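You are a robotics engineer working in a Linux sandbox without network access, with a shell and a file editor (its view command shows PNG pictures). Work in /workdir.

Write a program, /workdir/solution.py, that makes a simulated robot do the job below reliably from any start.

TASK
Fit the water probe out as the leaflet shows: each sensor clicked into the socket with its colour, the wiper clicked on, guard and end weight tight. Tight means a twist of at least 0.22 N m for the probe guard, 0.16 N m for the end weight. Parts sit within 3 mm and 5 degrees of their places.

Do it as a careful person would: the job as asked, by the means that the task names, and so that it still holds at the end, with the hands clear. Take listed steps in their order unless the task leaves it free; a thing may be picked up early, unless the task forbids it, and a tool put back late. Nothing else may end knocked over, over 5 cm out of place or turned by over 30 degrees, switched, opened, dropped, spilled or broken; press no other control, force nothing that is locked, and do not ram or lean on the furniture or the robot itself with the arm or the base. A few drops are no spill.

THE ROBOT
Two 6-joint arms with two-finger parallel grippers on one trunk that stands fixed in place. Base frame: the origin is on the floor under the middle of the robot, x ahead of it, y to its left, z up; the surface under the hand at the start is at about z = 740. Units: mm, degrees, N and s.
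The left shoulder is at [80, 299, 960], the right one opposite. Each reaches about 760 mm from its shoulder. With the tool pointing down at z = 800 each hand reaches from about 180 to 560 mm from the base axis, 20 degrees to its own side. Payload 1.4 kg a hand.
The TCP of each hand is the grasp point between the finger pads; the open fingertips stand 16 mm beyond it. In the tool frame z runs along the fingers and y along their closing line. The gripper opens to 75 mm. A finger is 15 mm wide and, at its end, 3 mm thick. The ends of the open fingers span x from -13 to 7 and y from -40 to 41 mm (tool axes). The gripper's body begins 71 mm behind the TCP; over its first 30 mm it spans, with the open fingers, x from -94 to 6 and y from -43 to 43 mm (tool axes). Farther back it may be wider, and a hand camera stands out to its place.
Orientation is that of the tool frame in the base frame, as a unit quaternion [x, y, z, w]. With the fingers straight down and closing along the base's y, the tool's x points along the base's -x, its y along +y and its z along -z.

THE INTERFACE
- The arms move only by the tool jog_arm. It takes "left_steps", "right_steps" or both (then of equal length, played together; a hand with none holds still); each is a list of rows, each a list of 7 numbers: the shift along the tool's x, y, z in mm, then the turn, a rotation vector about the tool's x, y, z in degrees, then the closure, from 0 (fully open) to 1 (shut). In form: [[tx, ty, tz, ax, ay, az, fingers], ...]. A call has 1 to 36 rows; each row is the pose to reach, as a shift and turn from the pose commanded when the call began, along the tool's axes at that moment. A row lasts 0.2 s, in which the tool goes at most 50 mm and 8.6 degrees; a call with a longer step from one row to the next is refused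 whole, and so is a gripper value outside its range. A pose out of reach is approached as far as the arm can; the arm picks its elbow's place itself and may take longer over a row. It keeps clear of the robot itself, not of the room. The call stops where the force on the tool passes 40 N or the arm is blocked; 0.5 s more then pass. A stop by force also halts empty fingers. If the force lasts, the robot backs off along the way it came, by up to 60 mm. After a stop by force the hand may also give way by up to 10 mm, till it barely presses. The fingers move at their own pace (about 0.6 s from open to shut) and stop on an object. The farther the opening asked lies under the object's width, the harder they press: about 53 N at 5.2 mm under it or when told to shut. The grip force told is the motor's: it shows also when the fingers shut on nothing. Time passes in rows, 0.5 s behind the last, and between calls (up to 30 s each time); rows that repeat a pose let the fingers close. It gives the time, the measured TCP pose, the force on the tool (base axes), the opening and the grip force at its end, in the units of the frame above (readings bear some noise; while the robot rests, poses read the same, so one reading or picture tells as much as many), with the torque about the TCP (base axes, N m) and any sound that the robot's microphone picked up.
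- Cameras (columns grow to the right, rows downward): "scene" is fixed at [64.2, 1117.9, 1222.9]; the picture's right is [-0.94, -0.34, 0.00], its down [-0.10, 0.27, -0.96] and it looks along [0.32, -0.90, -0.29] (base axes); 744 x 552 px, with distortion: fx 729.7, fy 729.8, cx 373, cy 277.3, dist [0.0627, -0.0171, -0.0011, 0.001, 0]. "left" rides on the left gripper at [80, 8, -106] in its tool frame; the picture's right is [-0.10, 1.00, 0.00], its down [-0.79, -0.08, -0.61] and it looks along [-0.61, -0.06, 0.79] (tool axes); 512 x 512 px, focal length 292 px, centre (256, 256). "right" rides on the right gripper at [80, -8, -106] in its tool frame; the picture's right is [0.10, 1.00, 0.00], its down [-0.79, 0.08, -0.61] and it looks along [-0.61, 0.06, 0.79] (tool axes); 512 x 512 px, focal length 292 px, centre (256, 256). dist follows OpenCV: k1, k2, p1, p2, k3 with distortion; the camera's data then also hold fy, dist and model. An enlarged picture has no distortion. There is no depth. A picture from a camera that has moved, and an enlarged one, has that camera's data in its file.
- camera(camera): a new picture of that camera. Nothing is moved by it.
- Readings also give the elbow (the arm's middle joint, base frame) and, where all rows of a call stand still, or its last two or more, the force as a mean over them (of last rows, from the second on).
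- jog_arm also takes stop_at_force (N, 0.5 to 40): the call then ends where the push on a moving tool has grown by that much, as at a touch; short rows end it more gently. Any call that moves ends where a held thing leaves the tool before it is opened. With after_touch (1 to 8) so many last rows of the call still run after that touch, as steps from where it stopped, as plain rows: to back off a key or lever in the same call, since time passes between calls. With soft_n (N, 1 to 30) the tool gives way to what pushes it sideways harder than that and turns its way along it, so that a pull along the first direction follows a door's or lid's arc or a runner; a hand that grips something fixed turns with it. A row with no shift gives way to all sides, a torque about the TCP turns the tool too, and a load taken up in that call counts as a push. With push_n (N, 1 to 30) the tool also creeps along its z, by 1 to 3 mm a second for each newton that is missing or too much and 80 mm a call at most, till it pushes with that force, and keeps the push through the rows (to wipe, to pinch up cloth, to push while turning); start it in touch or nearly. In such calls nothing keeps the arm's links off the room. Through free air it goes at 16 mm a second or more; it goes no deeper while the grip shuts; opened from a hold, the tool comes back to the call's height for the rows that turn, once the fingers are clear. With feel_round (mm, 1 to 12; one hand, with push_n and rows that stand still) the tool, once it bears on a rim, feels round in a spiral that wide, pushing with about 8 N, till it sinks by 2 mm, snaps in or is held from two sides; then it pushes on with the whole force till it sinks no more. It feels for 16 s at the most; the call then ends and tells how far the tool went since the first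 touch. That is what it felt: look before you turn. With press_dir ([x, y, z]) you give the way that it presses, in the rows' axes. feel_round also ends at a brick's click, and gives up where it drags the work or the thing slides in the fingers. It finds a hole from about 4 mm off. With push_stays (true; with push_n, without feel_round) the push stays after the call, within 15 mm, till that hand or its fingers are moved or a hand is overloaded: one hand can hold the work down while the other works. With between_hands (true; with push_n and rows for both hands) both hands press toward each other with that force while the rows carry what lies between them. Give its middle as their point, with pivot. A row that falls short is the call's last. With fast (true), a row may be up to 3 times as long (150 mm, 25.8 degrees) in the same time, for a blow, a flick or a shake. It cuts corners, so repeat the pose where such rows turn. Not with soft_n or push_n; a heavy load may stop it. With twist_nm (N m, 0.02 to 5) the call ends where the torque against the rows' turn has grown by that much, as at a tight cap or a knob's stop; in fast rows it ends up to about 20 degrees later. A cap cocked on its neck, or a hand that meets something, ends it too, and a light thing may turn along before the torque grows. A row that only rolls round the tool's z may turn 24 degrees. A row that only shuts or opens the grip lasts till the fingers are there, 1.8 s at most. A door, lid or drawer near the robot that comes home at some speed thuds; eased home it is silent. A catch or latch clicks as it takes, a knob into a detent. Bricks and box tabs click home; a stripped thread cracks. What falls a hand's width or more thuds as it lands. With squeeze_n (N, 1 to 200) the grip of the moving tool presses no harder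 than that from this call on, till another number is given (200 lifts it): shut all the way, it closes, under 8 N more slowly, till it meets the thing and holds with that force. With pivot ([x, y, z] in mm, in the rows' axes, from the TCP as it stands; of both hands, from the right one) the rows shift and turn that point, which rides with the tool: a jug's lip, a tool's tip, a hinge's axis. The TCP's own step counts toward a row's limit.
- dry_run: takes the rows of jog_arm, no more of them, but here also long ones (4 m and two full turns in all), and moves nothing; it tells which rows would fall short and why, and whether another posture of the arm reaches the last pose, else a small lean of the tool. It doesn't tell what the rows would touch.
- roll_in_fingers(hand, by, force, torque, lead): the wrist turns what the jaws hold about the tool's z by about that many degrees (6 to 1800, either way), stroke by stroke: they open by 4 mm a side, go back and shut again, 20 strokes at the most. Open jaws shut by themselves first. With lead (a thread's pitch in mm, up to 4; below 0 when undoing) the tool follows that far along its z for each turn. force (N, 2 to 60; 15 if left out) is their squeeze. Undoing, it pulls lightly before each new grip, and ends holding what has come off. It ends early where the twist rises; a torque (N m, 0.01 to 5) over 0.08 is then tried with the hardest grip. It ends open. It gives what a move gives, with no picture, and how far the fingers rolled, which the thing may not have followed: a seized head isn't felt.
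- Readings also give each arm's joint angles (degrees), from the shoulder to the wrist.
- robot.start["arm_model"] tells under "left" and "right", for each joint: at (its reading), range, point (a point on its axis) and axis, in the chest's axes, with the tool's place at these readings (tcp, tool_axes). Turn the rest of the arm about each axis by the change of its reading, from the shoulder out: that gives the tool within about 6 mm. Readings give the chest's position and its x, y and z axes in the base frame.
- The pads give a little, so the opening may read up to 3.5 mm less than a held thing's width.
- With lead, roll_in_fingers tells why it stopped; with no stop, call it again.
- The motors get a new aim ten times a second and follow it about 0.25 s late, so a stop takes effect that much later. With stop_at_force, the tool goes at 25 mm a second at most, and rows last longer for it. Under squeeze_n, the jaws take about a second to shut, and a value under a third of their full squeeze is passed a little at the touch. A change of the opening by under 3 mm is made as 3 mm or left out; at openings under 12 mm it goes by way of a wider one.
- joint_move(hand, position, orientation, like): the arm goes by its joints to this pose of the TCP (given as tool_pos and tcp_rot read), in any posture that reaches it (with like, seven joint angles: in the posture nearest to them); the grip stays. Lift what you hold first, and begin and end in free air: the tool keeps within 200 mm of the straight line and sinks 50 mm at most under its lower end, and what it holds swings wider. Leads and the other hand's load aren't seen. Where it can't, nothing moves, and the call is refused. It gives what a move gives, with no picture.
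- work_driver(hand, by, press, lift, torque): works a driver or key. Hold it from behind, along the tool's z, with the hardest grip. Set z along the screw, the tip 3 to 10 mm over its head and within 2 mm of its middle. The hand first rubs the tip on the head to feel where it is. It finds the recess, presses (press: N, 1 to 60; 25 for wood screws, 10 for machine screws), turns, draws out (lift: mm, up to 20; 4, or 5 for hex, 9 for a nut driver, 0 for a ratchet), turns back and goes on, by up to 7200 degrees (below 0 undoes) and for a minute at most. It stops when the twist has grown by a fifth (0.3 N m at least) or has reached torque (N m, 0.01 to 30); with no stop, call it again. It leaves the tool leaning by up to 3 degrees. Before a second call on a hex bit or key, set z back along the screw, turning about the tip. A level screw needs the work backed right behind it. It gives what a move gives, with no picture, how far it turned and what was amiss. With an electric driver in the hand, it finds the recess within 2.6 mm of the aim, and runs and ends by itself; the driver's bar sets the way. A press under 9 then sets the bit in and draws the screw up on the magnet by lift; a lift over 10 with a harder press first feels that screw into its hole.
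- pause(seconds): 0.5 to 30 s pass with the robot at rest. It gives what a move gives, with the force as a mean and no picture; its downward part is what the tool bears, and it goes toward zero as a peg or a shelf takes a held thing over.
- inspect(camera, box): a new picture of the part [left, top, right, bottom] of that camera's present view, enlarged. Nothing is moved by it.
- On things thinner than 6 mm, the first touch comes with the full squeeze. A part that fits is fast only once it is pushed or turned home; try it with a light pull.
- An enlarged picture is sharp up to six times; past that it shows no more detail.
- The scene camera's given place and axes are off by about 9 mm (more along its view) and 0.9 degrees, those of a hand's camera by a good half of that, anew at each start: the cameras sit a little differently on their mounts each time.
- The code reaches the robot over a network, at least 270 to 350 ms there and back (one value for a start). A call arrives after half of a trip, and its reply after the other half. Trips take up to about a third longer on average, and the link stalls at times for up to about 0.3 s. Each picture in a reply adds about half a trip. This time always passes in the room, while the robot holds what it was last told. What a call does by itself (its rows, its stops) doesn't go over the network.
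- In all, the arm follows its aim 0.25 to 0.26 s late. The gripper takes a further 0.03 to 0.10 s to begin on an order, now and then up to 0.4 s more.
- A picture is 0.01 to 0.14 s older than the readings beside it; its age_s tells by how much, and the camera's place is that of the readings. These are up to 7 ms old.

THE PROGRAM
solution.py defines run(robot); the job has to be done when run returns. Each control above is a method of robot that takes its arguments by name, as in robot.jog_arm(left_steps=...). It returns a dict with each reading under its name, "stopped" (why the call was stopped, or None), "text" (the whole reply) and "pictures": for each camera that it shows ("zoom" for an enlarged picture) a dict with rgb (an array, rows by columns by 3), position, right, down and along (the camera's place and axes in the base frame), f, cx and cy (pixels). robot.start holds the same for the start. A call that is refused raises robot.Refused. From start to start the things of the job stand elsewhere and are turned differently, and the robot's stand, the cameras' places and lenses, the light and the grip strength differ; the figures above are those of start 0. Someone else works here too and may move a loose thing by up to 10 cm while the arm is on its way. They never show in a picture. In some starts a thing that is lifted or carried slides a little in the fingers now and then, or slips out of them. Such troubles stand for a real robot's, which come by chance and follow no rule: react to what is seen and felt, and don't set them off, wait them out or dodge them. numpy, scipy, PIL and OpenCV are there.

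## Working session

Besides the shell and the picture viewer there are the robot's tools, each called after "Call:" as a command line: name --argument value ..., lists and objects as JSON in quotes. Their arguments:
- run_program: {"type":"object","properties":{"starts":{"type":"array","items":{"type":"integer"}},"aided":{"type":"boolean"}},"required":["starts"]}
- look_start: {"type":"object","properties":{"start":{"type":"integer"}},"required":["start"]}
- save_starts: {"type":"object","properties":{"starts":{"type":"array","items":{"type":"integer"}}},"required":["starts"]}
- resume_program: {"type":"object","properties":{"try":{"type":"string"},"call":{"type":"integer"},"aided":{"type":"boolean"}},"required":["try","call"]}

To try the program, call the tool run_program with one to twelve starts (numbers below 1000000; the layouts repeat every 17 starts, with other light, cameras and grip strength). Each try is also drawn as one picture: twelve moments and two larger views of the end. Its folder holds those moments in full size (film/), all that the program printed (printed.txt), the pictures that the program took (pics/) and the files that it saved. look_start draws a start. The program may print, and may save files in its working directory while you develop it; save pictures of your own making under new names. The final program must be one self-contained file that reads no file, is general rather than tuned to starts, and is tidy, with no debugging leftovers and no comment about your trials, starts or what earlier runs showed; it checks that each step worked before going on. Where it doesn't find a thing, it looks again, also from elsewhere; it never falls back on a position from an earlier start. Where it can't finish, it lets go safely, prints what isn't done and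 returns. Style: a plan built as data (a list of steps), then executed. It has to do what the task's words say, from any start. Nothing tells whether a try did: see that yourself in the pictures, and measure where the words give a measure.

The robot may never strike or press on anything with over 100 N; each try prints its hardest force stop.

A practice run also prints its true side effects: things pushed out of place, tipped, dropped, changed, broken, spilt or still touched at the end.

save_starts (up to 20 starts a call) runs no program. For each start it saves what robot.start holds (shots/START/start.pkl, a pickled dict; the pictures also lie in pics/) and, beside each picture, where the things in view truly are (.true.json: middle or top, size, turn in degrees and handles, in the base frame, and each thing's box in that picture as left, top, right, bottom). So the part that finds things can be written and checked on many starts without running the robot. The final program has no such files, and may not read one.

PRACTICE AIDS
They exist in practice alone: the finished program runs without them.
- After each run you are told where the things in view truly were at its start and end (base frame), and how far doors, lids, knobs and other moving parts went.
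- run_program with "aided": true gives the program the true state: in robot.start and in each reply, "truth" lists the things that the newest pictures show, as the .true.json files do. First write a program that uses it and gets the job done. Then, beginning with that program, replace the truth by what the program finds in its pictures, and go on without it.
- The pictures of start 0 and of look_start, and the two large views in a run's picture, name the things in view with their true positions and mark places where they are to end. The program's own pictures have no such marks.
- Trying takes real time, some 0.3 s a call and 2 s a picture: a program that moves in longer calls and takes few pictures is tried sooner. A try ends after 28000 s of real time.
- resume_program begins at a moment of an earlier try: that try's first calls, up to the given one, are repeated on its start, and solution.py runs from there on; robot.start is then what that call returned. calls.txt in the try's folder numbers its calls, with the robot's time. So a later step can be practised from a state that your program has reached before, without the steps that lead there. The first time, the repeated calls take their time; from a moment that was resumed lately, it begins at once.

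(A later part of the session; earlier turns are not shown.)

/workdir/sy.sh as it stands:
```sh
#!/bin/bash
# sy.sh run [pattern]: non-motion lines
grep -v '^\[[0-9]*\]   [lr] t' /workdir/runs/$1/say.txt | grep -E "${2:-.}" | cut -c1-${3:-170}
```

Call:
run_program --starts '[153,154,155,156,157,163,167,168,170,171,180,184]' --aided true

```text
start 153: the program ran to its end; ended at 1066 s after 602 calls; force stops 0; side effects: none; picture: runs/077_start153/film.png
truly, at the start (base frame, mm): bumper ring middle [564.0, 150.0, 745.0], turned 98.0 degrees; green oxygen sensor middle [425.0, 318.0, 783.0], turned -117.0 degrees; blue acidity sensor middle [409.0, 286.0, 783.0], turned -117.0 degrees; yellow turbidity sensor middle [392.0, 254.0, 783.0], turned -117.0 degrees; red conductivity sensor middle [376.0, 222.0, 783.0], turned -117.0 degrees; wiper shaft middle [360.0, 190.0, 795.0], turned -117.0 degrees; wiper brush middle [338.0, 148.0, 780.0], turned -117.0 degrees; probe guard middle [497.0, -343.0, 769.0], turned -101.0 degrees; end weight middle [432.0, -19.0, 750.0], turned 49.0 degrees; sensor holder middle [382.0, 234.0, 765.0], turned -117.0 degrees; silicone bung middle [470.0, 565.0, 753.0], turned -90.0 degrees; funnel lid middle [535.0, 505.0, 753.0], turned -90.0 degrees
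truly, at the end (base frame, mm): bumper ring middle [510.0, 10.0, 830.0], turned 75.0 degrees; green oxygen sensor middle [522.0, -2.0, 877.0], turned -151.0 degrees; blue acidity sensor middle [498.0, 21.0, 877.0], turned -123.0 degrees; yellow turbidity sensor middle [522.0, 21.0, 877.0], turned -152.0 degrees; red conductivity sensor middle [498.0, -2.0, 877.0], turned -109.0 degrees; wiper shaft middle [510.0, 10.0, 889.0], turned -121.0 degrees; wiper brush middle [510.0, 3.0, 931.0], turned -91.0 degrees; probe guard middle [510.0, 10.0, 902.0], turned -148.0 degrees; end weight middle [510.0, 10.0, 971.0], turned 48.0 degrees; sensor holder middle [382.0, 234.0, 765.0], turned -117.0 degrees; silicone bung middle [470.0, 565.0, 753.0], turned -90.0 degrees
Trying again: the wiper shaft slipped out of the fingers.
The probe guard is tight at 0.80 N m.
The end weight is tight at 0.73 N m.
The probe is fitted out.

start 154: the program ran to its end; ended at 1116 s after 661 calls; force stops 0; side effects: none; picture: runs/077_start154/film.png
truly, at the start (base frame, mm): bumper ring middle [406.0, -75.0, 745.0], turned -94.0 degrees; green oxygen sensor middle [581.0, 258.0, 783.0], turned -111.0 degrees; blue acidity sensor middle [568.0, 225.0, 783.0], turned -111.0 degrees; yellow turbidity sensor middle [555.0, 191.0, 783.0], turned -111.0 degrees; red conductivity sensor middle [542.0, 158.0, 783.0], turned -111.0 degrees; wiper shaft middle [529.0, 124.0, 795.0], turned -111.0 degrees; wiper brush middle [512.0, 81.0, 780.0], turned -111.0 degrees; probe guard middle [328.0, -255.0, 769.0], turned 126.0 degrees; end weight middle [666.0, -392.0, 750.0], turned -179.0 degrees; silicone bung middle [470.0, 465.0, 753.0], turned -90.0 degrees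; filter funnel middle [540.0, 525.0, 779.0], turned -90.0 degrees; funnel lid middle [535.0, 405.0, 753.0], turned -90.0 degrees; suction flask middle [505.0, 647.0, 795.0], turned -90.0 degrees
truly, at the end (base frame, mm): bumper ring middle [510.0, -90.0, 830.0], turned -110.0 degrees; green oxygen sensor middle [522.0, -102.0, 877.0], turned -146.0 degrees; blue acidity sensor middle [498.0, -79.0, 877.0], turned -149.0 degrees; yellow turbidity sensor middle [522.0, -79.0, 877.0], turned -170.0 degrees; red conductivity sensor middle [498.0, -102.0, 877.0], turned -112.0 degrees; wiper shaft middle [510.0, -90.0, 889.0], turned -153.0 degrees; wiper brush middle [510.0, -97.0, 931.0], turned -89.0 degrees; probe guard middle [510.0, -90.0, 902.0], turned -126.0 degrees; end weight middle [510.0, -90.0, 971.0], turned -144.0 degrees; silicone bung middle [470.0, 465.0, 753.0], turned -90.0 degrees
The probe guard is tight at 0.59 N m.
The end weight is tight at 0.66 N m.
The probe is fitted out.

start 155: the program ran to its end; ended at 971 s after 568 calls; force stops 0; side effects: none; picture: runs/077_start155/film.png
truly, at the start (base frame, mm): bumper ring middle [405.0, -367.0, 745.0], turned 98.0 degrees; green oxygen sensor middle [593.0, 307.0, 783.0], turned -117.0 degrees; blue acidity sensor middle [577.0, 274.0, 783.0], turned -117.0 degrees; yellow turbidity sensor middle [561.0, 242.0, 783.0], turned -117.0 degrees; red conductivity sensor middle [545.0, 210.0, 783.0], turned -117.0 degrees; wiper shaft middle [529.0, 178.0, 795.0], turned -117.0 degrees; wiper brush middle [508.0, 136.0, 780.0], turned -117.0 degrees; probe guard middle [535.0, -234.0, 769.0], turned -64.0 degrees; end weight middle [439.0, -75.0, 750.0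], turned -114.0 degrees; silicone bung middle [520.0, 565.0, 753.0], turned -90.0 degrees; funnel lid middle [585.0, 505.0, 753.0], turned -90.0 degrees; filter funnel middle [590.0, 625.0, 779.0], turned -90.0 degrees
truly, at the end (base frame, mm): bumper ring middle [560.0, 10.0, 830.0], turned 162.0 degrees; green oxygen sensor middle [572.0, -2.0, 877.0], turned -146.0 degrees; blue acidity sensor middle [548.0, 21.0, 877.0], turned -152.0 degrees; yellow turbidity sensor middle [572.0, 21.0, 877.0], turned -180.0 degrees; red conductivity sensor middle [548.0, -2.0, 877.0], turned -118.0 degrees; wiper shaft middle [560.0, 10.0, 889.0], turned -134.0 degrees; wiper brush middle [560.0, 3.0, 931.0], turned -92.0 degrees; probe guard middle [560.0, 10.0, 902.0], turned -161.0 degrees; end weight middle [560.0, 10.0, 971.0], turned -99.0 degrees
The probe guard is tight at 0.60 N m.
The end weight is tight at 0.66 N m.
The probe is fitted out.

start 156: the program ran to its end; ended at 1625 s after 919 calls; force stops 0; side effects: wj guard on the floor; picture: runs/077_start156/film.png
truly, at the start (base frame, mm): bumper ring middle [357.0, -27.0, 745.0], turned -64.0 degrees; green oxygen sensor middle [531.0, 251.0, 783.0], turned -112.0 degrees; blue acidity sensor middle [517.0, 217.0, 783.0], turned -112.0 degrees; yellow turbidity sensor middle [504.0, 184.0, 783.0], turned -112.0 degrees; red conductivity sensor middle [490.0, 150.0, 783.0], turned -112.0 degrees; wiper shaft middle [477.0, 117.0, 795.0], turned -112.0 degrees; wiper brush middle [459.0, 74.0, 780.0], turned -112.0 degrees; probe guard middle [627.0, -101.0, 769.0], turned 145.0 degrees; end weight middle [450.0, -197.0, 750.0], turned -59.0 degrees; silicone bung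 middle [470.0, 515.0, 753.0], turned -90.0 degrees; filter funnel middle [540.0, 575.0, 779.0], turned -90.0 degrees; funnel lid middle [535.0, 455.0, 753.0], turned -90.0 degrees; suction flask middle [505.0, 698.0, 795.0], turned -90.0 degrees; sensor holder middle [496.0, 163.0, 765.0], turned -112.0 degrees
truly, at the end (base frame, mm): bumper ring middle [510.0, -40.0, 830.0], turned -75.0 degrees; green oxygen sensor middle [522.0, -52.0, 877.0], turned -147.0 degrees; blue acidity sensor middle [498.0, -28.0, 877.0], turned -150.0 degrees; yellow turbidity sensor middle [522.0, -28.0, 877.0], turned -168.0 degrees; red conductivity sensor middle [498.0, -52.0, 877.0], turned -113.0 degrees; wiper shaft middle [510.0, -40.0, 889.0], turned -163.0 degrees; wiper brush middle [510.0, -47.0, 931.0], turned -91.0 degrees; probe guard middle [752.0, -1631.0, 29.0], turned -5.0 degrees; end weight middle [450.0, -197.0, 750.0], turned -59.0 degrees; silicone bung middle [470.0, 515.0, 753.0], turned -90.0 degrees
Trying again: the probe guard slipped out of the fingers.
Trying again: the probe guard is not where it was.
Trying again: the probe guard is not where it was.
Trying again: neither hand can take the probe guard.
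Trying again: the probe guard is not where it was.
Stopped: the probe guard is not where it was.
Not done: probe guard, end weight.

start 157: the program ran to its end; ended at 1375 s after 823 calls; force stops 0; side effects: none; picture: runs/077_start157/film.png
truly, at the start (base frame, mm): bumper ring middle [523.0, -282.0, 745.0], turned 63.0 degrees; green oxygen sensor middle [500.0, 262.0, 783.0], turned -103.0 degrees; blue acidity sensor middle [492.0, 227.0, 783.0], turned -103.0 degrees; yellow turbidity sensor middle [484.0, 192.0, 783.0], turned -103.0 degrees; red conductivity sensor middle [476.0, 157.0, 783.0], turned -103.0 degrees; wiper shaft middle [468.0, 122.0, 795.0], turned -103.0 degrees; wiper brush middle [457.0, 76.0, 780.0], turned -103.0 degrees; probe guard middle [540.0, -150.0, 769.0], turned 82.0 degrees; end weight middle [657.0, -3.0, 750.0], turned 26.0 degrees; silicone bung middle [520.0, 615.0, 753.0], turned -90.0 degrees; funnel lid middle [585.0, 555.0, 753.0], turned -90.0 degrees; sensor holder middle [479.0, 171.0, 765.0], turned -103.0 degrees
truly, at the end (base frame, mm): bumper ring middle [560.0, 60.0, 830.0], turned 89.0 degrees; green oxygen sensor middle [572.0, 48.0, 877.0], turned -125.0 degrees; blue acidity sensor middle [548.0, 72.0, 877.0], turned -138.0 degrees; yellow turbidity sensor middle [572.0, 72.0, 877.0], turned -161.0 degrees; red conductivity sensor middle [548.0, 48.0, 877.0], turned -101.0 degrees; wiper shaft middle [560.0, 60.0, 889.0], turned -75.0 degrees; wiper brush middle [560.0, 53.0, 931.0], turned -89.0 degrees; probe guard middle [560.0, 60.0, 902.0], turned 73.0 degrees; end weight middle [560.0, 60.0, 971.0], turned 25.0 degrees
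Trying again: the bumper ring slipped out of the fingers.
Trying again: the probe guard slipped out of the fingers.
The probe guard is tight at 0.69 N m.
The end weight is tight at 0.77 N m.
The probe is fitted out.

start 163: the program ran to its end; ended at 1701 s after 1007 calls; force stops 1, the hardest at 41 N; side effects: none; picture: runs/077_start163/film.png
truly, at the start (base frame, mm): bumper ring middle [528.0, 7.0, 745.0], turned 142.0 degrees; green oxygen sensor middle [302.0, 602.0, 783.0], turned -67.0 degrees; blue acidity sensor middle [316.0, 569.0, 783.0], turned -67.0 degrees; yellow turbidity sensor middle [330.0, 536.0, 783.0], turned -67.0 degrees; red conductivity sensor middle [344.0, 502.0, 783.0], turned -67.0 degrees; wiper shaft middle [357.0, 469.0, 795.0], turned -67.0 degrees; wiper brush middle [376.0, 426.0, 780.0], turned -67.0 degrees; probe guard middle [556.0, 227.0, 769.0], turned -156.0 degrees; end weight middle [512.0, 433.0, 750.0], turned -138.0 degrees; sensor holder middle [338.0, 515.0, 765.0], turned -67.0 degrees; probe leaflet middle [700.0, 493.0, 873.0], turned -46.0 degrees; funnel lid middle [92.0, 665.0, 753.0], turned -45.0 degrees
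truly, at the end (base frame, mm): bumper ring middle [424.0, 297.0, 830.0], turned 171.0 degrees; green oxygen sensor middle [441.0, 297.0, 877.0], turned -123.0 degrees; blue acidity sensor middle [408.0, 297.0, 877.0], turned -106.0 degrees; yellow turbidity sensor middle [424.0, 314.0, 877.0], turned -134.0 degrees; red conductivity sensor middle [424.0, 280.0, 877.0], turned -79.0 degrees; wiper shaft middle [424.0, 297.0, 889.0], turned -142.0 degrees; wiper brush middle [429.0, 292.0, 931.0], turned -45.0 degrees; probe guard middle [424.0, 297.0, 902.0], turned 153.0 degrees; end weight middle [424.0, 297.0, 971.0], turned -168.0 degrees; sensor holder middle [338.0, 515.0, 765.0], turned -67.0 degrees; funnel lid middle [92.0, 665.0, 753.0], turned -45.0 degrees; silicone bung middle [4.0, 661.0, 753.0], turned -45.0 degrees
Trying again: the blue sensor has not clicked in.
Trying again: the probe guard is not where it was.
Trying again: the probe guard is not where it was.
Trying again: the probe guard is not where it was.
The probe guard is tight at 0.52 N m.
The end weight is tight at 0.65 N m.
The probe is fitted out.

start 167: the program ran to its end; ended at 1386 s after 780 calls; force stops 0; side effects: none; picture: runs/077_start167/film.png
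truly, at the start (base frame, mm): bumper ring middle [624.0, 99.0, 745.0], turned -109.0 degrees; green oxygen sensor middle [327.0, 582.0, 783.0], turned -45.0 degrees; blue acidity sensor middle [353.0, 556.0, 783.0], turned -45.0 degrees; yellow turbidity sensor middle [378.0, 531.0, 783.0], turned -45.0 degrees; red conductivity sensor middle [404.0, 505.0, 783.0], turned -45.0 degrees; wiper shaft middle [429.0, 480.0, 795.0], turned -45.0 degrees; wiper brush middle [462.0, 447.0, 780.0], turned -45.0 degrees; probe guard middle [568.0, 272.0, 769.0], turned 107.0 degrees; end weight middle [318.0, 211.0, 750.0], turned 52.0 degrees; funnel lid middle [92.0, 735.0, 753.0], turned -45.0 degrees; silicone bung middle [4.0, 732.0, 753.0], turned -45.0 degrees; sensor holder middle [394.0, 515.0, 765.0], turned -45.0 degrees; filter funnel middle [11.0, 824.0, 779.0], turned -45.0 degrees
truly, at the end (base frame, mm): bumper ring middle [424.0, 367.0, 830.0], turned -68.0 degrees; green oxygen sensor middle [441.0, 368.0, 877.0], turned -80.0 degrees; blue acidity sensor middle [408.0, 368.0, 877.0], turned -80.0 degrees; yellow turbidity sensor middle [424.0, 384.0, 877.0], turned -102.0 degrees; red conductivity sensor middle [424.0, 351.0, 877.0], turned -50.0 degrees; wiper shaft middle [424.0, 368.0, 889.0], turned -30.0 degrees; wiper brush middle [429.0, 363.0, 931.0], turned -44.0 degrees; probe guard middle [424.0, 368.0, 902.0], turned 162.0 degrees; end weight middle [424.0, 368.0, 971.0], turned 140.0 degrees; sensor holder middle [394.0, 515.0, 765.0], turned -45.0 degrees; funnel lid middle [92.0, 735.0, 753.0], turned -45.0 degrees
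The probe guard is tight at 0.63 N m.
Trying again: the end weight is not where it was.
The end weight is tight at 0.46 N m.
The probe is fitted out.

start 168: the program ran to its end; ended at 1162 s after 674 calls; force stops 0; side effects: none; picture: runs/077_start168/film.png
truly, at the start (base frame, mm): bumper ring middle [580.0, -181.0, 745.0], turned -71.0 degrees; green oxygen sensor middle [436.0, 372.0, 783.0], turned -59.0 degrees; blue acidity sensor middle [455.0, 341.0, 783.0], turned -59.0 degrees; yellow turbidity sensor middle [474.0, 310.0, 783.0], turned -59.0 degrees; red conductivity sensor middle [493.0, 279.0, 783.0], turned -59.0 degrees; wiper shaft middle [511.0, 249.0, 795.0], turned -59.0 degrees; wiper brush middle [536.0, 209.0, 780.0], turned -59.0 degrees; probe guard middle [611.0, -53.0, 769.0], turned 21.0 degrees; end weight middle [371.0, -285.0, 750.0], turned -47.0 degrees; silicone bung middle [520.0, 615.0, 753.0], turned -90.0 degrees; sensor holder middle [485.0, 291.0, 765.0], turned -59.0 degrees; funnel lid middle [585.0, 555.0, 753.0], turned -90.0 degrees
truly, at the end (base frame, mm): bumper ring middle [560.0, 60.0, 830.0], turned -45.0 degrees; green oxygen sensor middle [572.0, 48.0, 877.0], turned -98.0 degrees; blue acidity sensor middle [548.0, 71.0, 877.0], turned -110.0 degrees; yellow turbidity sensor middle [572.0, 71.0, 877.0], turned -140.0 degrees; red conductivity sensor middle [548.0, 48.0, 877.0], turned -67.0 degrees; wiper shaft middle [560.0, 60.0, 889.0], turned -45.0 degrees; wiper brush middle [560.0, 53.0, 931.0], turned -90.0 degrees; probe guard middle [560.0, 60.0, 902.0], turned -128.0 degrees; end weight middle [560.0, 60.0, 971.0], turned -13.0 degrees
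Trying again: the wiper shaft slipped out of the fingers.
The probe guard is tight at 0.43 N m.
The end weight is tight at 0.70 N m.
The probe is fitted out.

start 170: the program ran to its end; ended at 978 s after 573 calls; force stops 0; side effects: none; picture: runs/077_start170/film.png
truly, at the start (base frame, mm): bumper ring middle [564.0, 150.0, 745.0], turned 98.0 degrees; green oxygen sensor middle [425.0, 318.0, 783.0], turned -117.0 degrees; blue acidity sensor middle [409.0, 286.0, 783.0], turned -117.0 degrees; yellow turbidity sensor middle [392.0, 254.0, 783.0], turned -117.0 degrees; red conductivity sensor middle [376.0, 222.0, 783.0], turned -117.0 degrees; wiper shaft middle [360.0, 190.0, 795.0], turned -117.0 degrees; wiper brush middle [338.0, 148.0, 780.0], turned -117.0 degrees; probe guard middle [498.0, -343.0, 769.0], turned -101.0 degrees; end weight middle [432.0, -19.0, 750.0], turned 49.0 degrees; sensor holder middle [382.0, 234.0, 765.0], turned -117.0 degrees; funnel lid middle [535.0, 505.0, 753.0], turned -90.0 degrees; silicone bung middle [470.0, 565.0, 753.0], turned -90.0 degrees
truly, at the end (base frame, mm): bumper ring middle [510.0, 10.0, 830.0], turned 79.0 degrees; green oxygen sensor middle [522.0, -2.0, 877.0], turned -151.0 degrees; blue acidity sensor middle [498.0, 22.0, 877.0], turned -127.0 degrees; yellow turbidity sensor middle [522.0, 22.0, 877.0], turned -151.0 degrees; red conductivity sensor middle [498.0, -2.0, 877.0], turned -108.0 degrees; wiper shaft middle [510.0, 10.0, 889.0], turned -166.0 degrees; wiper brush middle [510.0, 3.0, 931.0], turned -89.0 degrees; probe guard middle [510.0, 10.0, 902.0], turned -152.0 degrees; end weight middle [510.0, 10.0, 971.0], turned 34.0 degrees; sensor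 holder middle [383.0, 234.0, 765.0], turned -117.0 degrees; silicone bung middle [470.0, 565.0, 753.0], turned -90.0 degrees
The probe guard is tight at 0.47 N m.
The end weight is tight at 0.63 N m.
The probe is fitted out.

start 171: the program ran to its end; ended at 1100 s after 645 calls; force stops 0; side effects: none; picture: runs/077_start171/film.png
truly, at the start (base frame, mm): bumper ring middle [406.0, -75.0, 745.0], turned -94.0 degrees; green oxygen sensor middle [581.0, 258.0, 783.0], turned -111.0 degrees; blue acidity sensor middle [568.0, 225.0, 783.0], turned -111.0 degrees; yellow turbidity sensor middle [555.0, 191.0, 783.0], turned -111.0 degrees; red conductivity sensor middle [542.0, 158.0, 783.0], turned -111.0 degrees; wiper shaft middle [529.0, 124.0, 795.0], turned -111.0 degrees; wiper brush middle [512.0, 81.0, 780.0], turned -111.0 degrees; probe guard middle [328.0, -255.0, 769.0], turned 126.0 degrees; end weight middle [666.0, -392.0, 750.0], turned -179.0 degrees; silicone bung middle [470.0, 465.0, 753.0], turned -90.0 degrees; filter funnel middle [540.0, 525.0, 779.0], turned -90.0 degrees; funnel lid middle [535.0, 405.0, 753.0], turned -90.0 degrees; suction flask middle [505.0, 647.0, 795.0], turned -90.0 degrees
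truly, at the end (base frame, mm): bumper ring middle [509.0, -90.0, 830.0], turned -109.0 degrees; green oxygen sensor middle [522.0, -102.0, 877.0], turned -145.0 degrees; blue acidity sensor middle [498.0, -79.0, 877.0], turned -147.0 degrees; yellow turbidity sensor middle [522.0, -79.0, 877.0], turned -172.0 degrees; red conductivity sensor middle [498.0, -102.0, 877.0], turned -105.0 degrees; wiper shaft middle [510.0, -90.0, 889.0], turned -155.0 degrees; wiper brush middle [510.0, -97.0, 931.0], turned -91.0 degrees; probe guard middle [510.0, -90.0, 902.0], turned 170.0 degrees; end weight middle [510.0, -90.0, 971.0], turned -144.0 degrees; silicone bung middle [470.0, 465.0, 753.0], turned -90.0 degrees
The probe guard is tight at 0.46 N m.
The end weight is tight at 0.58 N m.
The probe is fitted out.

start 180: the program ran to its end; ended at 1190 s after 707 calls; force stops 0; side effects: none; picture: runs/077_start180/film.png
truly, at the start (base frame, mm): bumper ring middle [528.0, 7.0, 745.0], turned 142.0 degrees; green oxygen sensor middle [302.0, 602.0, 783.0], turned -67.0 degrees; blue acidity sensor middle [316.0, 569.0, 783.0], turned -67.0 degrees; yellow turbidity sensor middle [330.0, 536.0, 783.0], turned -67.0 degrees; red conductivity sensor middle [344.0, 502.0, 783.0], turned -67.0 degrees; wiper shaft middle [357.0, 469.0, 795.0], turned -67.0 degrees; wiper brush middle [376.0, 426.0, 780.0], turned -67.0 degrees; probe guard middle [556.0, 227.0, 769.0], turned -156.0 degrees; end weight middle [512.0, 433.0, 750.0], turned -138.0 degrees; sensor holder middle [338.0, 515.0, 765.0], turned -67.0 degrees
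truly, at the end (base frame, mm): bumper ring middle [425.0, 297.0, 830.0], turned 168.0 degrees; green oxygen sensor middle [441.0, 297.0, 877.0], turned -122.0 degrees; blue acidity sensor middle [408.0, 297.0, 877.0], turned -122.0 degrees; yellow turbidity sensor middle [424.0, 314.0, 877.0], turned -132.0 degrees; red conductivity sensor middle [424.0, 280.0, 877.0], turned -81.0 degrees; wiper shaft middle [424.0, 297.0, 889.0], turned -145.0 degrees; wiper brush middle [429.0, 292.0, 931.0], turned -46.0 degrees; probe guard middle [424.0, 297.0, 902.0], turned 115.0 degrees; end weight middle [424.0, 297.0, 971.0], turned -168.0 degrees; sensor holder middle [338.0, 515.0, 765.0], turned -67.0 degrees
The probe guard is tight at 0.83 N m.
The end weight is tight at 0.59 N m.
The probe is fitted out.

start 184: the program ran to its end; ended at 1062 s after 665 calls; force stops 0; side effects: none; picture: runs/077_start184/film.png
truly, at the start (base frame, mm): bumper ring middle [624.0, 99.0, 745.0], turned -109.0 degrees; green oxygen sensor middle [327.0, 582.0, 783.0], turned -45.0 degrees; blue acidity sensor middle [353.0, 556.0, 783.0], turned -45.0 degrees; yellow turbidity sensor middle [378.0, 531.0, 783.0], turned -45.0 degrees; red conductivity sensor middle [404.0, 505.0, 783.0], turned -45.0 degrees; wiper shaft middle [429.0, 480.0, 795.0], turned -45.0 degrees; wiper brush middle [462.0, 447.0, 780.0], turned -45.0 degrees; probe guard middle [568.0, 272.0, 769.0], turned 107.0 degrees; end weight middle [318.0, 211.0, 750.0], turned 52.0 degrees; funnel lid middle [92.0, 735.0, 753.0], turned -45.0 degrees; silicone bung middle [4.0, 732.0, 753.0], turned -45.0 degrees; sensor holder middle [394.0, 515.0, 765.0], turned -45.0 degrees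; filter funnel middle [11.0, 824.0, 779.0], turned -45.0 degrees
truly, at the end (base frame, mm): bumper ring middle [424.0, 368.0, 830.0], turned -80.0 degrees; green oxygen sensor middle [441.0, 368.0, 877.0], turned -79.0 degrees; blue acidity sensor middle [408.0, 368.0, 877.0], turned -83.0 degrees; yellow turbidity sensor middle [424.0, 384.0, 877.0], turned -104.0 degrees; red conductivity sensor middle [424.0, 351.0, 877.0], turned -50.0 degrees; wiper shaft middle [424.0, 368.0, 889.0], turned -26.0 degrees; wiper brush middle [429.0, 363.0, 931.0], turned -47.0 degrees; probe guard middle [424.0, 368.0, 902.0], turned 124.0 degrees; end weight middle [424.0, 368.0, 971.0], turned 141.0 degrees; sensor holder middle [394.0, 515.0, 765.0], turned -45.0 degrees; funnel lid middle [92.0, 735.0, 753.0], turned -45.0 degrees
The probe guard is tight at 0.71 N m.
The end weight is tight at 0.55 N m.
The probe is fitted out.
```

```bash
cd /workdir; echo == 156; sed -n '/STEP probe guard/,$p' runs/077_start156/say.txt | sed -n '1,/TROUBLE/p' | grep -vE 'CHECKP' | cut -c1-175 | tail -14; ./sy.sh 077_start156 'confirm probe guard 0\.[5-9]|TROUBLE|choice probe|look probe' 130 | awk -F'[][]' '$2>330' | head -24; echo == 163;  ./sy.sh 077_start163 'confirm probe guard 0\.[5-9]|TROUBLE|choice probe|look probe' 150 | head -30
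```

```text
== 156
[386]   r t599.9 [ 601.87 -246.07  772.21] n2 err [-2.06 -1.19 -0.52] [-0.   -0.21 -0.14] F[-6.5, -2.0, 1.4] T[-0.03, 0.03, -0.02] gap 75.1/0.0  
[386] reach 0 [-2.06 -1.19 -0.51]
[387]   r t601.6 [ 604.44 -244.3   773.73] n4 err [0.51 0.58 1.01] [-0.07  0.21 -0.1 ] F[-10.4, -2.6, 1.2] T[-0.02, -0.06, -0.08] gap 75.1/0.1  
[387] reach 1 [0.51 0.58 1.01]
[388]   r t603.1 [ 603.32 -244.98  772.8 ] n3 err [-0.61 -0.11  0.07] [-0.19  0.18  0.21] F[-9.1, -3.4, 2.2] T[-0.01, 0.02, -0.01] gap 75.1/0.0  
[388] reach 2 [-0.61 -0.11  0.08]
[389]   r t605.0 [ 604.13 -244.59  772.64] n2 err [ 0.2   0.28 -0.08] [-0.22  0.01  0.3 ] F[6.1, 2.0, -0.1] T[0.04, 0.12, 0.03] gap 56.8/57.0 {'squeeze_n': 200} 
[389] gripped 56.8 [-0.32 -0.14  0.07]
[390]   r t606.3 [ 603.08 -245.16  780.87] n2 err [-1.05 -0.57 -3.78] [-0.12  0.33 -0.12] F[-0.3, 0.7, -2.8] T[-0.06, -0.08, -0.01] gap 56.8/57.2  
[391]   r t607.9 [ 604.55 -244.7   815.  ] n4 err [ 0.42 -0.11  0.35] [-0.21  0.26 -0.12] F[-2.3, 0.3, -2.5] T[-0.06, -0.04, -0.02] gap 56.8/57.2  
[393] wide
[393] load probe guard 0.72 [ 1.83 -0.02  0.33] [-1.18 -0.1   0.56] 301
[394]   r t613.1 [ 577.21 -202.92  878.74] n19 err [  74.74 -157.58 -103.94] [-50.12  43.4   37.68] F[0.9, 0.8, 0.3] T[0.03, -0.03, 0.03] gap 0.0/43.8  stopped in row 5 (right
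[394] TROUBLE the probe guard slipped out of the fingers ('T', 749, -504, 733, 118, 90)
[355] choice probe guard right 14 8 True
[357] look probe guard 0.96 [ 680.93 -145.06  772.14] [11.27 -6.66  3.14] [-0.45 -0.64  0.01] ('T', 627, -101, 740, 145, 90)
[359] look probe guard 0.89 [ 677.58 -148.38  768.8 ] [-3.35 -3.33 -3.34] [ 0.22  0.31 -0.03] ('T', 627, -101, 740, 145, 90)
[381] choice probe guard right 4 12 False
[383] look probe guard 0.85 [ 603.26 -262.06  769.  ] [-6.35  3.75 -0.  ] [-0.43  0.02 -0.57] ('T', 616, -190, 730, 174, 90)
[385] look probe guard 0.8 [ 603.41 -261.62  769.3 ] [0.15 0.44 0.31] [-0.06  0.01  0.02] ('T', 616, -190, 730, 174, 90)
[394] TROUBLE the probe guard slipped out of the fingers ('T', 749, -504, 733, 118, 90)
[411] confirm probe guard 0.61 [ 679. -178.  771.] 2 ('T', 752, -1631, -11, -5, 90)
[467] confirm probe guard 0.6 [649. -89. 778.] 9 ('T', 752, -1631, -11, -5, 90)
[501] choice probe guard right 38 14 True
[503] look probe guard 0.2 [ 736.51 -144.49  778.02] [ 4.88 -7.26  9.02] [ 0.34 -0.33  7.13] ('T', 752, -1631, -11, -5, 90)
[503] TROUBLE the probe guard is not where it was ('T', 752, -1631, -11, -5, 90)
[529] confirm probe guard 0.51 [802. -94. 761.] -8 ('T', 752, -1631, -11, -5, 90)
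[538] confirm probe guard 0.62 [668.  36. 776.] 7 ('T', 752, -1631, -11, -5, 90)
[573] confirm probe guard 0.89 [668. -35. 766.] -3 ('T', 752, -1631, -11, -5, 90)
[608] choice probe guard left 21 10 True
[611] look probe guard 0.24 [654.29  10.56 781.27] [ 10.87 -16.19  12.27] [ 1.24  0.58 11.56] ('T', 752, -1631, -11, -5, 90)
[611] TROUBLE the probe guard is not where it was ('T', 752, -1631, -11, -5, 90)
[631] confirm probe guard 0.54 [789. -94. 781.] 12 ('T', 752, -1631, -11, -5, 90)
[632] confirm probe guard 0.6 [877. -84. 766.] -3 ('T', 752, -1631, -11, -5, 90)
[709] TROUBLE neither hand can take the probe guard ('T', 752, -1631, -11, -5, 90)
[731] confirm probe guard 0.53 [808. -92. 769.] 0 ('T', 752, -1631, -11, -5, 90)
[738] confirm probe guard 0.6 [679.  48. 770.] 1 ('T', 752, -1631, -11, -5, 90)
[771] confirm probe guard 0.91 [662. -35. 772.] 3 ('T', 752, -1631, -11, -5, 90)
== 163
[28] confirm probe guard 0.77 [552. 231. 767.] -2 ('T', 556, 227, 740, -156, 90)
[236] TROUBLE the blue sensor has not clicked in ('T', 412, 297, 842, -107, 6)
[398] choice probe guard left 36 20 True
[401] look probe guard 0.4 [591.63 240.85 759.54] [-18.94 -17.36  -9.46] [-0.66  1.45 -0.26] ('T', 506, 195, 735, 113, 90)
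[401] TROUBLE the probe guard is not where it was ('T', 506, 195, 735, 113, 90)
[407] confirm probe guard 0.76 [501. 198. 767.] -2 ('T', 506, 195, 735, 113, 90)
[408] confirm probe guard 0.79 [543. 352. 763.] -6 ('T', 506, 195, 735, 113, 90)
[419] confirm probe guard 0.77 [502. 201. 767.] -2 ('T', 506, 195, 735, 113, 90)
[429] confirm probe guard 0.77 [503. 196. 760.] -9 ('T', 506, 195, 735, 113, 90)
[436] confirm probe guard 0.51 [ 409. -205.  776.] 7 ('T', 506, 195, 735, 113, 90)
[441] confirm probe guard 0.77 [502. 198. 761.] -8 ('T', 506, 195, 735, 113, 90)
[467] confirm probe guard 0.7 [ 419. -217.  760.] -9 ('T', 506, 195, 735, 113, 90)
[468] confirm probe guard 0.52 [ 449. -242.  765.] -4 ('T', 506, 195, 735, 113, 90)
[472] confirm probe guard 0.77 [506. 198. 767.] -2 ('T', 506, 195, 735, 113, 90)
[479] choice probe guard left 4 18 False
[481] look probe guard 0.11 [516.12 420.67 764.38] [-16.25   3.7   -4.62] [ -0.21   0.01 -11.53] ('T', 506, 195, 735, 113, 90)
[481] TROUBLE the probe guard is not where it was ('T', 506, 195, 735, 113, 90)
[487] confirm probe guard 0.76 [503. 200. 768.] -1 ('T', 506, 195, 735, 113, 90)
[488] confirm probe guard 0.83 [551. 354. 759.] -10 ('T', 506, 195, 735, 113, 90)
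[499] choice probe guard left 4 18 False
[501] look probe guard 0.11 [519.39 285.18 778.77] [-26.08  -1.71   9.77] [-0.21 -0.01 -1.54] ('T', 506, 195, 735, 113, 90)
[501] TROUBLE the probe guard is not where it was ('T', 506, 195, 735, 113, 90)
[507] confirm probe guard 0.75 [501. 201. 767.] -2 ('T', 506, 195, 735, 113, 90)
[518] confirm probe guard 0.77 [503. 201. 768.] -1 ('T', 506, 195, 735, 113, 90)
[528] confirm probe guard 0.78 [503. 196. 760.] -9 ('T', 506, 195, 735, 113, 90)
[540] confirm probe guard 0.77 [503. 197. 761.] -8 ('T', 506, 195, 735, 113, 90)
[549] confirm probe guard 0.61 [503. 200. 768.] -1 ('T', 506, 195, 735, 113, 90)
[565] confirm probe guard 0.71 [ 419. -217.  758.] -11 ('T', 506, 195, 735, 113, 90)
[566] confirm probe guard 0.54 [ 448. -242.  767.] -2 ('T', 506, 195, 735, 113, 90)
[570] confirm probe guard 0.8 [506. 198. 767.] -2 ('T', 506, 195, 735, 113, 90)
```

```bash
cd /workdir && ls && wc -l src/* && cat src/h_look.py
```

```text
__pycache__
cal_brush.py
cal_fing.py
cal_guard.py
cal_guard2.py
cal_guard3.py
cal_guard4.py
cal_guard5.py
cal_holder.py
cal_plug.py
cal_probe.py
cal_w.py
calib.py
dev.py
devhooks.py
exp0.py
exp1.py
exp10.py
exp11.py
exp12.py
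exp13.py
exp14.py
exp15.py
exp16.py
exp17.py
exp18.py
exp19.py
exp2.py
exp20.py
exp21.py
exp22.py
exp23.py
exp24.py
exp25.py
exp26.py
exp27.py
exp3.py
exp30.py
exp31.py
exp32.py
exp4.py
exp5.py
exp6.py
exp7.py
exp8.py
exp9.py
exp_base.py
expb.py
expc.py
expdrop.py
expring.py
final.py
final_v1.py
fix1.py
fix2.py
lib0.py
lint.py
mk.sh
mont.py
pics
runs
sh.sh
shots
solution.py
src
src_bak10
src_bak11
src_bak12
src_bak3
src_bak6
src_bak7
src_bak8
src_bak9
st_click.py
st_cum.py
st_gload.py
st_lag.py
st_load2.py
st_press.py
st_ring.py
st_slack.py
start0
sub.py
sy.sh
t_ck.py
t_det.py
t_det2.py
t_g.py
t_gauge.py
t_kin.py
t_kin2.py
t_plan.py
t_r78.py
t_ring.py
t_ringg.py
t_rod.py
t_search.py
t_sl.py
t_sock.py
t_sp.py
t_stiff.py
t_sw.py
t_sw2.py
t_sw3.py
t_sw4.py
t_sweep.py
t_tamp.py
t_w.py
t_w57.py
t_w75.py
t_wide.py
tidy1.py
tidy2.py
tmp
verdict.py
   118 src/a_geom.py
   187 src/b_shapes.py
   114 src/c_parts.py
   268 src/d_vision.py
   260 src/e_arm.py
   105 src/f_room.py
   118 src/g_kit.py
   256 src/h_look.py
   123 src/i_plan.py
   189 src/j_handle.py
   368 src/k_fit.py
    52 src/l_main.py
  2158 total


# ------------------------------------------------------------------ finding the things

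def lookout(hand, turn, out=210, pitch=25):
    """A pose from which the hand's camera overlooks the table, turned outward by so many degrees."""
    return pitched(arm_base(hand.side) + out * heading(turn * hand.side) + 115 * UP, turn * hand.side, pitch)


def around(body, margin=0):
    skin = apply(body.pose, body.shape.skin())
    return np.vstack([skin + margin * way for way in (*np.eye(3), *-np.eye(3))])


def levelled(at, middle):
    """The pose turned about its middle till its axis is upright or level, whichever is nearer."""
    axis = np.sign(at[2, 2]) * UP if abs(at[2, 2]) > 0.7 else unit(at[:3, 2] * (1, 1, 0))
    return turned(at, swing(at[:3, 2], axis), apply(at, middle))


def at_height_of(at, seen, kind, view):
    """The pose seen, levelled and moved along the line of sight till it is as high as the pose at."""
    ray = view.outline(Body(kind.shape, seen))[0].mean(0) - view.eye
    return levelled(shifted(seen, apply(at - seen, kind.middle)[2] * ray / ray[2]), kind.middle)


def shows_sockets(view, at):
    """Whether the picture shows all sockets of a probe at this pose, and their colours suit no other turn of it."""
    rings = view.project(apply(at, [[vec(*spot, 0) + 6.3 * heading(azimuth) for azimuth in range(0, 360, 30)]
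                                    for spot in SOCKETS.values()]))
    tones = np.median(sample(view.tone, rings), axis=1)
    tints = tones / tones.mean(1, keepdims=True)
    cues = np.array([CUES[colour] for colour in SOCKETS])
    this, *others = (((tints - tints.mean(0)) * np.roll(cues, turns, axis=0)).sum() for turns in range(4))
    return view.contains(rings).all() and this > max(others) + 0.2


def by_plug(view, shape, middle, radius, height):
    """The likeliest poses of a rod that lies or stands this high over the table, with its brass plug within radius
    (mm) of middle."""
    rests = lying(height + 6, 12, 3, 360) + standing(height=height - 0.8)
    plugs = scan(view, plug_shape(), rests[:60:10], middle, radius, 3, CUES["yellow"])
    return [at for score, plug in itertools.islice(plugs, 2) if score > 0.3
            for _, at in itertools.islice(scan(view, shape, rests, along(plug, 6), 0, 1.2), 1)]


class Bench:
    """The two hands and what they know of the bench."""

    def __init__(self, robot):
        self.link, self.room = Link(robot), Room({"trunk": Body(trunk_shape(), pose())})
        self.hands, self.things, self.fitted, self.failed = self.link.hands, self.room.things, [], []

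    def miss(self, name):
        """Takes the thing off the list of what stands where. Returns its last pose."""
        return self.things.pop(name).pose

    def seat_of(self, name):
        return self.things[PROBE].pose @ KINDS[name].seat

    def is_on_seat(self, name, highest):
        if name not in self.things:
            return False
        off = (inv(self.seat_of(name)) @ self.things[name].pose)[:3, 3]
        return norm(off[:2]) < 3 and -2 < off[2] < highest

    def is_on_table(self, name):
        thing = self.things[name]
        return apply(thing.pose, thing.shape.skin())[:, 2].min() < TABLE + 3 and (
            name not in RODS or thing.pose[2, 2] < 0.5)

    def sunk(self, name):
        """How far the thing seems to be sunk into the table, by the errors of arm and camera."""
        thing = self.things[name]
        return UP * max(TABLE - apply(thing.pose, thing.shape.skin())[:, 2].min(), 0)

    def travel(self, hand, goal, **options):
        """Takes the tool to the goal by a free way, after parking the other hand."""
        for other in self.hands:
            if other is not hand and norm(other.tool[:3, 3] - lookout(other, 50)[:3, 3]) > 20:
                self.drive(other, lookout(other, 50))
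        self.drive(hand, goal, **options)

    def drive(self, hand, goal, **options):
        load = None if hand.load is None else apply(hand.held, KINDS[hand.load].shape.skin())
        for again in range(4):
            gap = max(hand.gap, 75 * (1 - hand.closure))
            route = self.room.route(hand, goal, gap, load) or self.room.route(hand, goal, gap, load, margin=7)
            if route is None and (again or hand.load):
                raise Trouble(f"the {hand.name} hand finds no free way")
            if route is None:
                self.withdraw(hand)
            elif not hand.go(*route, **options) or norm((hand.tool - goal)[:3, 3]) < 8:
                return
        raise Trouble(f"the {hand.name} arm is held up")

    def withdraw(self, hand):
        """Takes the open fingers away from what they are next to."""
        gap, tool = hand.gap, hand.tool
        aways = [backed(tool, back, lift) for back, lift in ((25, 20), (10, 30), (0, 30), (45, 5))]
        hand.go(max(aways, key=lambda away: self.room.ease(hand, line_of(tool, away, 10, 90), gap).round().sum()),
                stride=12)

    def overviews(self):
        """Pictures of the table from one lookout after another."""
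        left, right = self.hands
        for hand, *place in ((left, -35), (left, 0), (right, -35), (right, 0), (right, -25, 370, 33),
                             (left, -25, 370, 33), (left, 35), (left, 10, 370, 33), (right, 10, 370, 33),
                             (right, 30), (right, -55, 330, 33), (left, -55, 330, 33)):
            self.travel(hand, lookout(hand, *place))
            yield hand, hand.wide_view()

    def sight_probe(self, hand, radius, depths=(0,)):
        """Looks at the probe, which also shows how the hand truly points."""
        probe = self.things[PROBE]
        seen = Body(probe.shape, probe.pose, slack(radius, radius / 6))
        view = hand.view(around(Body(KINDS[PROBE].shape, probe.pose), radius / 2))
        view.blockers += self.room.others(PROBE)
        score = settle(view, seen, radius, depths=depths)
        dump("probe", view, [seen]); say("probe", round(score, 2), seen.pose[:3, 3])  # DEV
        if score > 0.6:
            probe.pose = self.link.reconcile(hand, seen.pose)
            say("offsets", hand.offsets, probe.pose[:3, 3], azimuth_of(probe.pose[:3, 0]))  # DEV
        return score > 0.6

    def find_probe(self):
        kind, shape = KINDS[PROBE], probe_shape()
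        for hand, wide in self.overviews():
            found = scan(wide, kind.shape, kind.rests, (450, 100), 600, kind.grain, kind.cue)
            for score, at in itertools.islice(found, 3):
                if score < 0.25:
                    break
                body = Body(kind.shape, at, slack(25, 4))
                view = hand.view(around(body, 25))
                settle(view, body, 25, depths=(-45, -30, -15, 0, 15, 30, 45))
                trials = [Body(shape, body.pose @ upright((0, 0, 0), turn), slack(4, 5)) for turn in range(0, 360, 8)]
                body = max(trials, key=lambda trial: view.agreement(trial, within=1.2)[0])
                score = settle(view, body, 4)
                dump("find", view, [body]); say("find probe", round(score, 2), body.pose[:3, 3], shows_sockets(view, body.pose))  # DEV
                if score > 0.7 and shows_sockets(view, body.pose):
                    self.things[PROBE] = Body(shape, self.link.reconcile(hand, body.pose))
                    return
        raise Trouble("the probe is not to be seen")

    def get_bearings(self):
        """Finds the probe, and by it and by the fingers how each hand and its camera truly sit."""
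        for hand in self.hands:
            for turn in (0, 25, -25, 50):
                self.drive(hand, lookout(hand, turn))
                if hand.measure_mount() > 0.6:
                    break
        self.find_probe()
        for hand in self.hands:
            for turn, pitch, back in ((0, 25, 200), (-35, 55, 30), (0, 40, 40), (35, 55, 30)):
                top = self.things[PROBE].pose[:3, 3]
                azimuth = azimuth_of(top - arm_base(hand.side)) + turn
                poses = [pitched(top + 90 * UP - (back + more) * heading(azimuth), azimuth, pitch - more / 8)
                         for more in range(0, 200, 20)]
                easy = self.room.ease(hand, poses, 75) > 22
                if easy.any():
                    self.travel(hand, poses[easy.argmax()])
                    self.sight_probe(hand, 12 if len(hand.sightings) > 1 else 40, (-20, 0, 20))

    def is_clear(self, name, at, *but):
        """Whether the thing, at this pose, would keep out of the known things but these."""
        skins = [(body.shape, apply(inv(body.pose) @ at, KINDS[name].shape.skin())) for body in self.room.others(*but)]
        return all(shape.distance(skin).min() > -6 and norm(skin.mean(0) - shape.skin().mean(0)) > 22
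                   for shape, skin in skins)

    def candidates(self, wide, name, fallen):
        """Places in this picture at which the thing, which may have fallen, could be."""
        kind, middle, holder = KINDS[name], self.things[PROBE].pose[:3, 3], self.things.get(HOLDER)

        def best(rests, middle, radius, is_possible):
            found = scan(wide, kind.shape, rests, middle, radius, kind.grain, kind.cue)
            likely = itertools.takewhile(lambda trial: trial[0] > 0.22, found)
            return itertools.islice((at for _, at in likely if is_possible(at)), 2)

        def is_over_holder(at, height, limits):
            return self.is_clear(name, at, HOLDER) and (abs(along(inv(holder.pose) @ at, height))[:2] < limits).all()

        if holder and kind.stowed:
            rests = kind.stowed + leaning(kind.stowed[0]) * (fallen and name in RODS)
            yield from best(rests, holder.pose[:3, 3], 110, lambda at: is_over_holder(at, HOLE_DEPTH, (105, 9)))
        if holder and fallen and name in RODS:
            yield from (at for at in by_plug(wide, kind.shape, holder.pose[:3, 3], 160, HOLDER_HEIGHT)
                        if is_over_holder(at, kind.middle[2], (118, 31)))
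            yield from (at for at in by_plug(wide, kind.shape, middle, 480, 0) if self.is_clear(name, at))
        for _, rests in itertools.groupby(kind.rests + kind.spilt * fallen, lambda at: fallen and round(at[2, 3])):
            yield from best(list(rests), middle, 480, lambda at: self.is_clear(name, at)
                            and wide.is_blank(Body(kind.shape, at)))

    def measure(self, view, name, at, radius, tilt, doubt, enough):
        """Finds a thing within radius (mm) of this pose. With this doubt, one that lies may point the other way,
        and a rod in the holder may lean. Returns the agreement, which counts less where the share of the thing that
        shows is under enough or its brass is missing, and the pose."""
        kind = KINDS[name]
        view.blockers += self.room.others(name)

        def trial(start, tilt, weight=1):
            body = Body(kind.shape, start, slack((radius / 2, radius / 2, radius / 3), (tilt, tilt, 8)))
            score = weight * settle(view, body, radius, depths=(-radius / 2, 0, radius / 2))
            if abs(apply(body.pose - at, kind.middle)[2]) > 12:
                return 0, at
            return score * min(1, view.share_shown(body) / enough) * (1 if view.shows_brass(body) else 0.6), body.pose

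        trials = [trial(at, tilt)]
        if doubt and abs(at[2, 2]) < 0.5:
            trials += [trial(turned(at, (end + turn) * UP, apply(at, kind.middle)), tilt, doubt if end else 1)
                       for end in (0, 180) for turn in (-10, -5, 0, 5, 10) if end or turn]
        elif doubt and name in RODS and trials[0][0] < 0.88:
            trials += [trial(lean, 2.5, 0.92) for lean in leaning(levelled(at, HOLE_DEPTH * UP))]
        return max(trials, key=lambda trial: trial[0])

    def confirm(self, hand, name, at):
        """Looks closely at a place where a thing may be. Returns the agreement and the pose."""
        kind = KINDS[name]
        view = hand.view(around(Body(kind.shape, at), 2 * kind.grain))
        score, seen = self.measure(view, name, at, 2.5 * kind.grain, 1, doubt=1, enough=0.5)
        rise = (apply(seen, kind.middle) - apply(at, kind.middle))[2]  # DEV
        note("confirm", view, [Body(kind.shape, seen)], hand, name, round(score, 2), apply(seen, kind.middle).round(), round(rise), true_rel(name), at=at)  # DEV
        if score < 0.5 or not view.is_blank(Body(kind.shape, seen)):
            return 0, at
        seen = at_height_of(at, seen, kind, view)
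        return score * self.is_clear(name, seen, HOLDER), seen

    def search(self, names, fallen=None):
        """Looks over the table till these things are found beyond doubt, or there is nowhere left to look from."""
        best = dict.fromkeys(names, (0.55, None))
        for name in names:
            self.things.pop(name, None)
        for hand, wide in self.overviews():
            for name in (name for name in names if name not in self.things):
                wide.blockers[1:] = self.room.others()
                for at in self.candidates(wide, name, name == fallen):
                    best[name] = max(best[name], self.confirm(hand, name, at), key=lambda trial: trial[0])
                    if best[name][0] > 0.72 and name != fallen:
                        break
                if best[name][0] > 0.72 + 0.1 * (name == fallen):
                    self.things[name] = Body(KINDS[name].shape, best[name][1])
            if all(name in self.things for name in names):
                return
        self.things.update({name: Body(KINDS[name].shape, at) for name, (_, at) in best.items() if at is not None})

    def bare_table(self):
        """Charts where the table is bare, but for the known things. Returns a test for points over it."""
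        spots = np.insert(10.0 * np.indices((90, 160)).reshape(2, -1).T - (0, 800), 2, TABLE, axis=1)
        by_thing = np.any([body.shape.distance(apply(inv(body.pose), spots + 15 * UP)) < 30
                           for body in self.room.others("trunk")], axis=0)
        votes = np.where(by_thing, 99.0, -0.5)
        for _, wide in itertools.islice(self.overviews(), 10):
            pixels = wide.project(spots)
            shown = wide.contains(pixels, 8) & (wide.depth(spots) > 50) & ~wide.hidden(spots, self.room.others())
            votes += shown * np.where(wide.like_table(pixels), 1, -1)
        bare = cv2.erode((votes > 0).reshape(90, 160).astype(np.uint8), np.ones((7, 7)), borderValue=0)
        return lambda points: sample(bare, (points[None, :, 1::-1] + (800, 0)) / 10)[0] > 0
```

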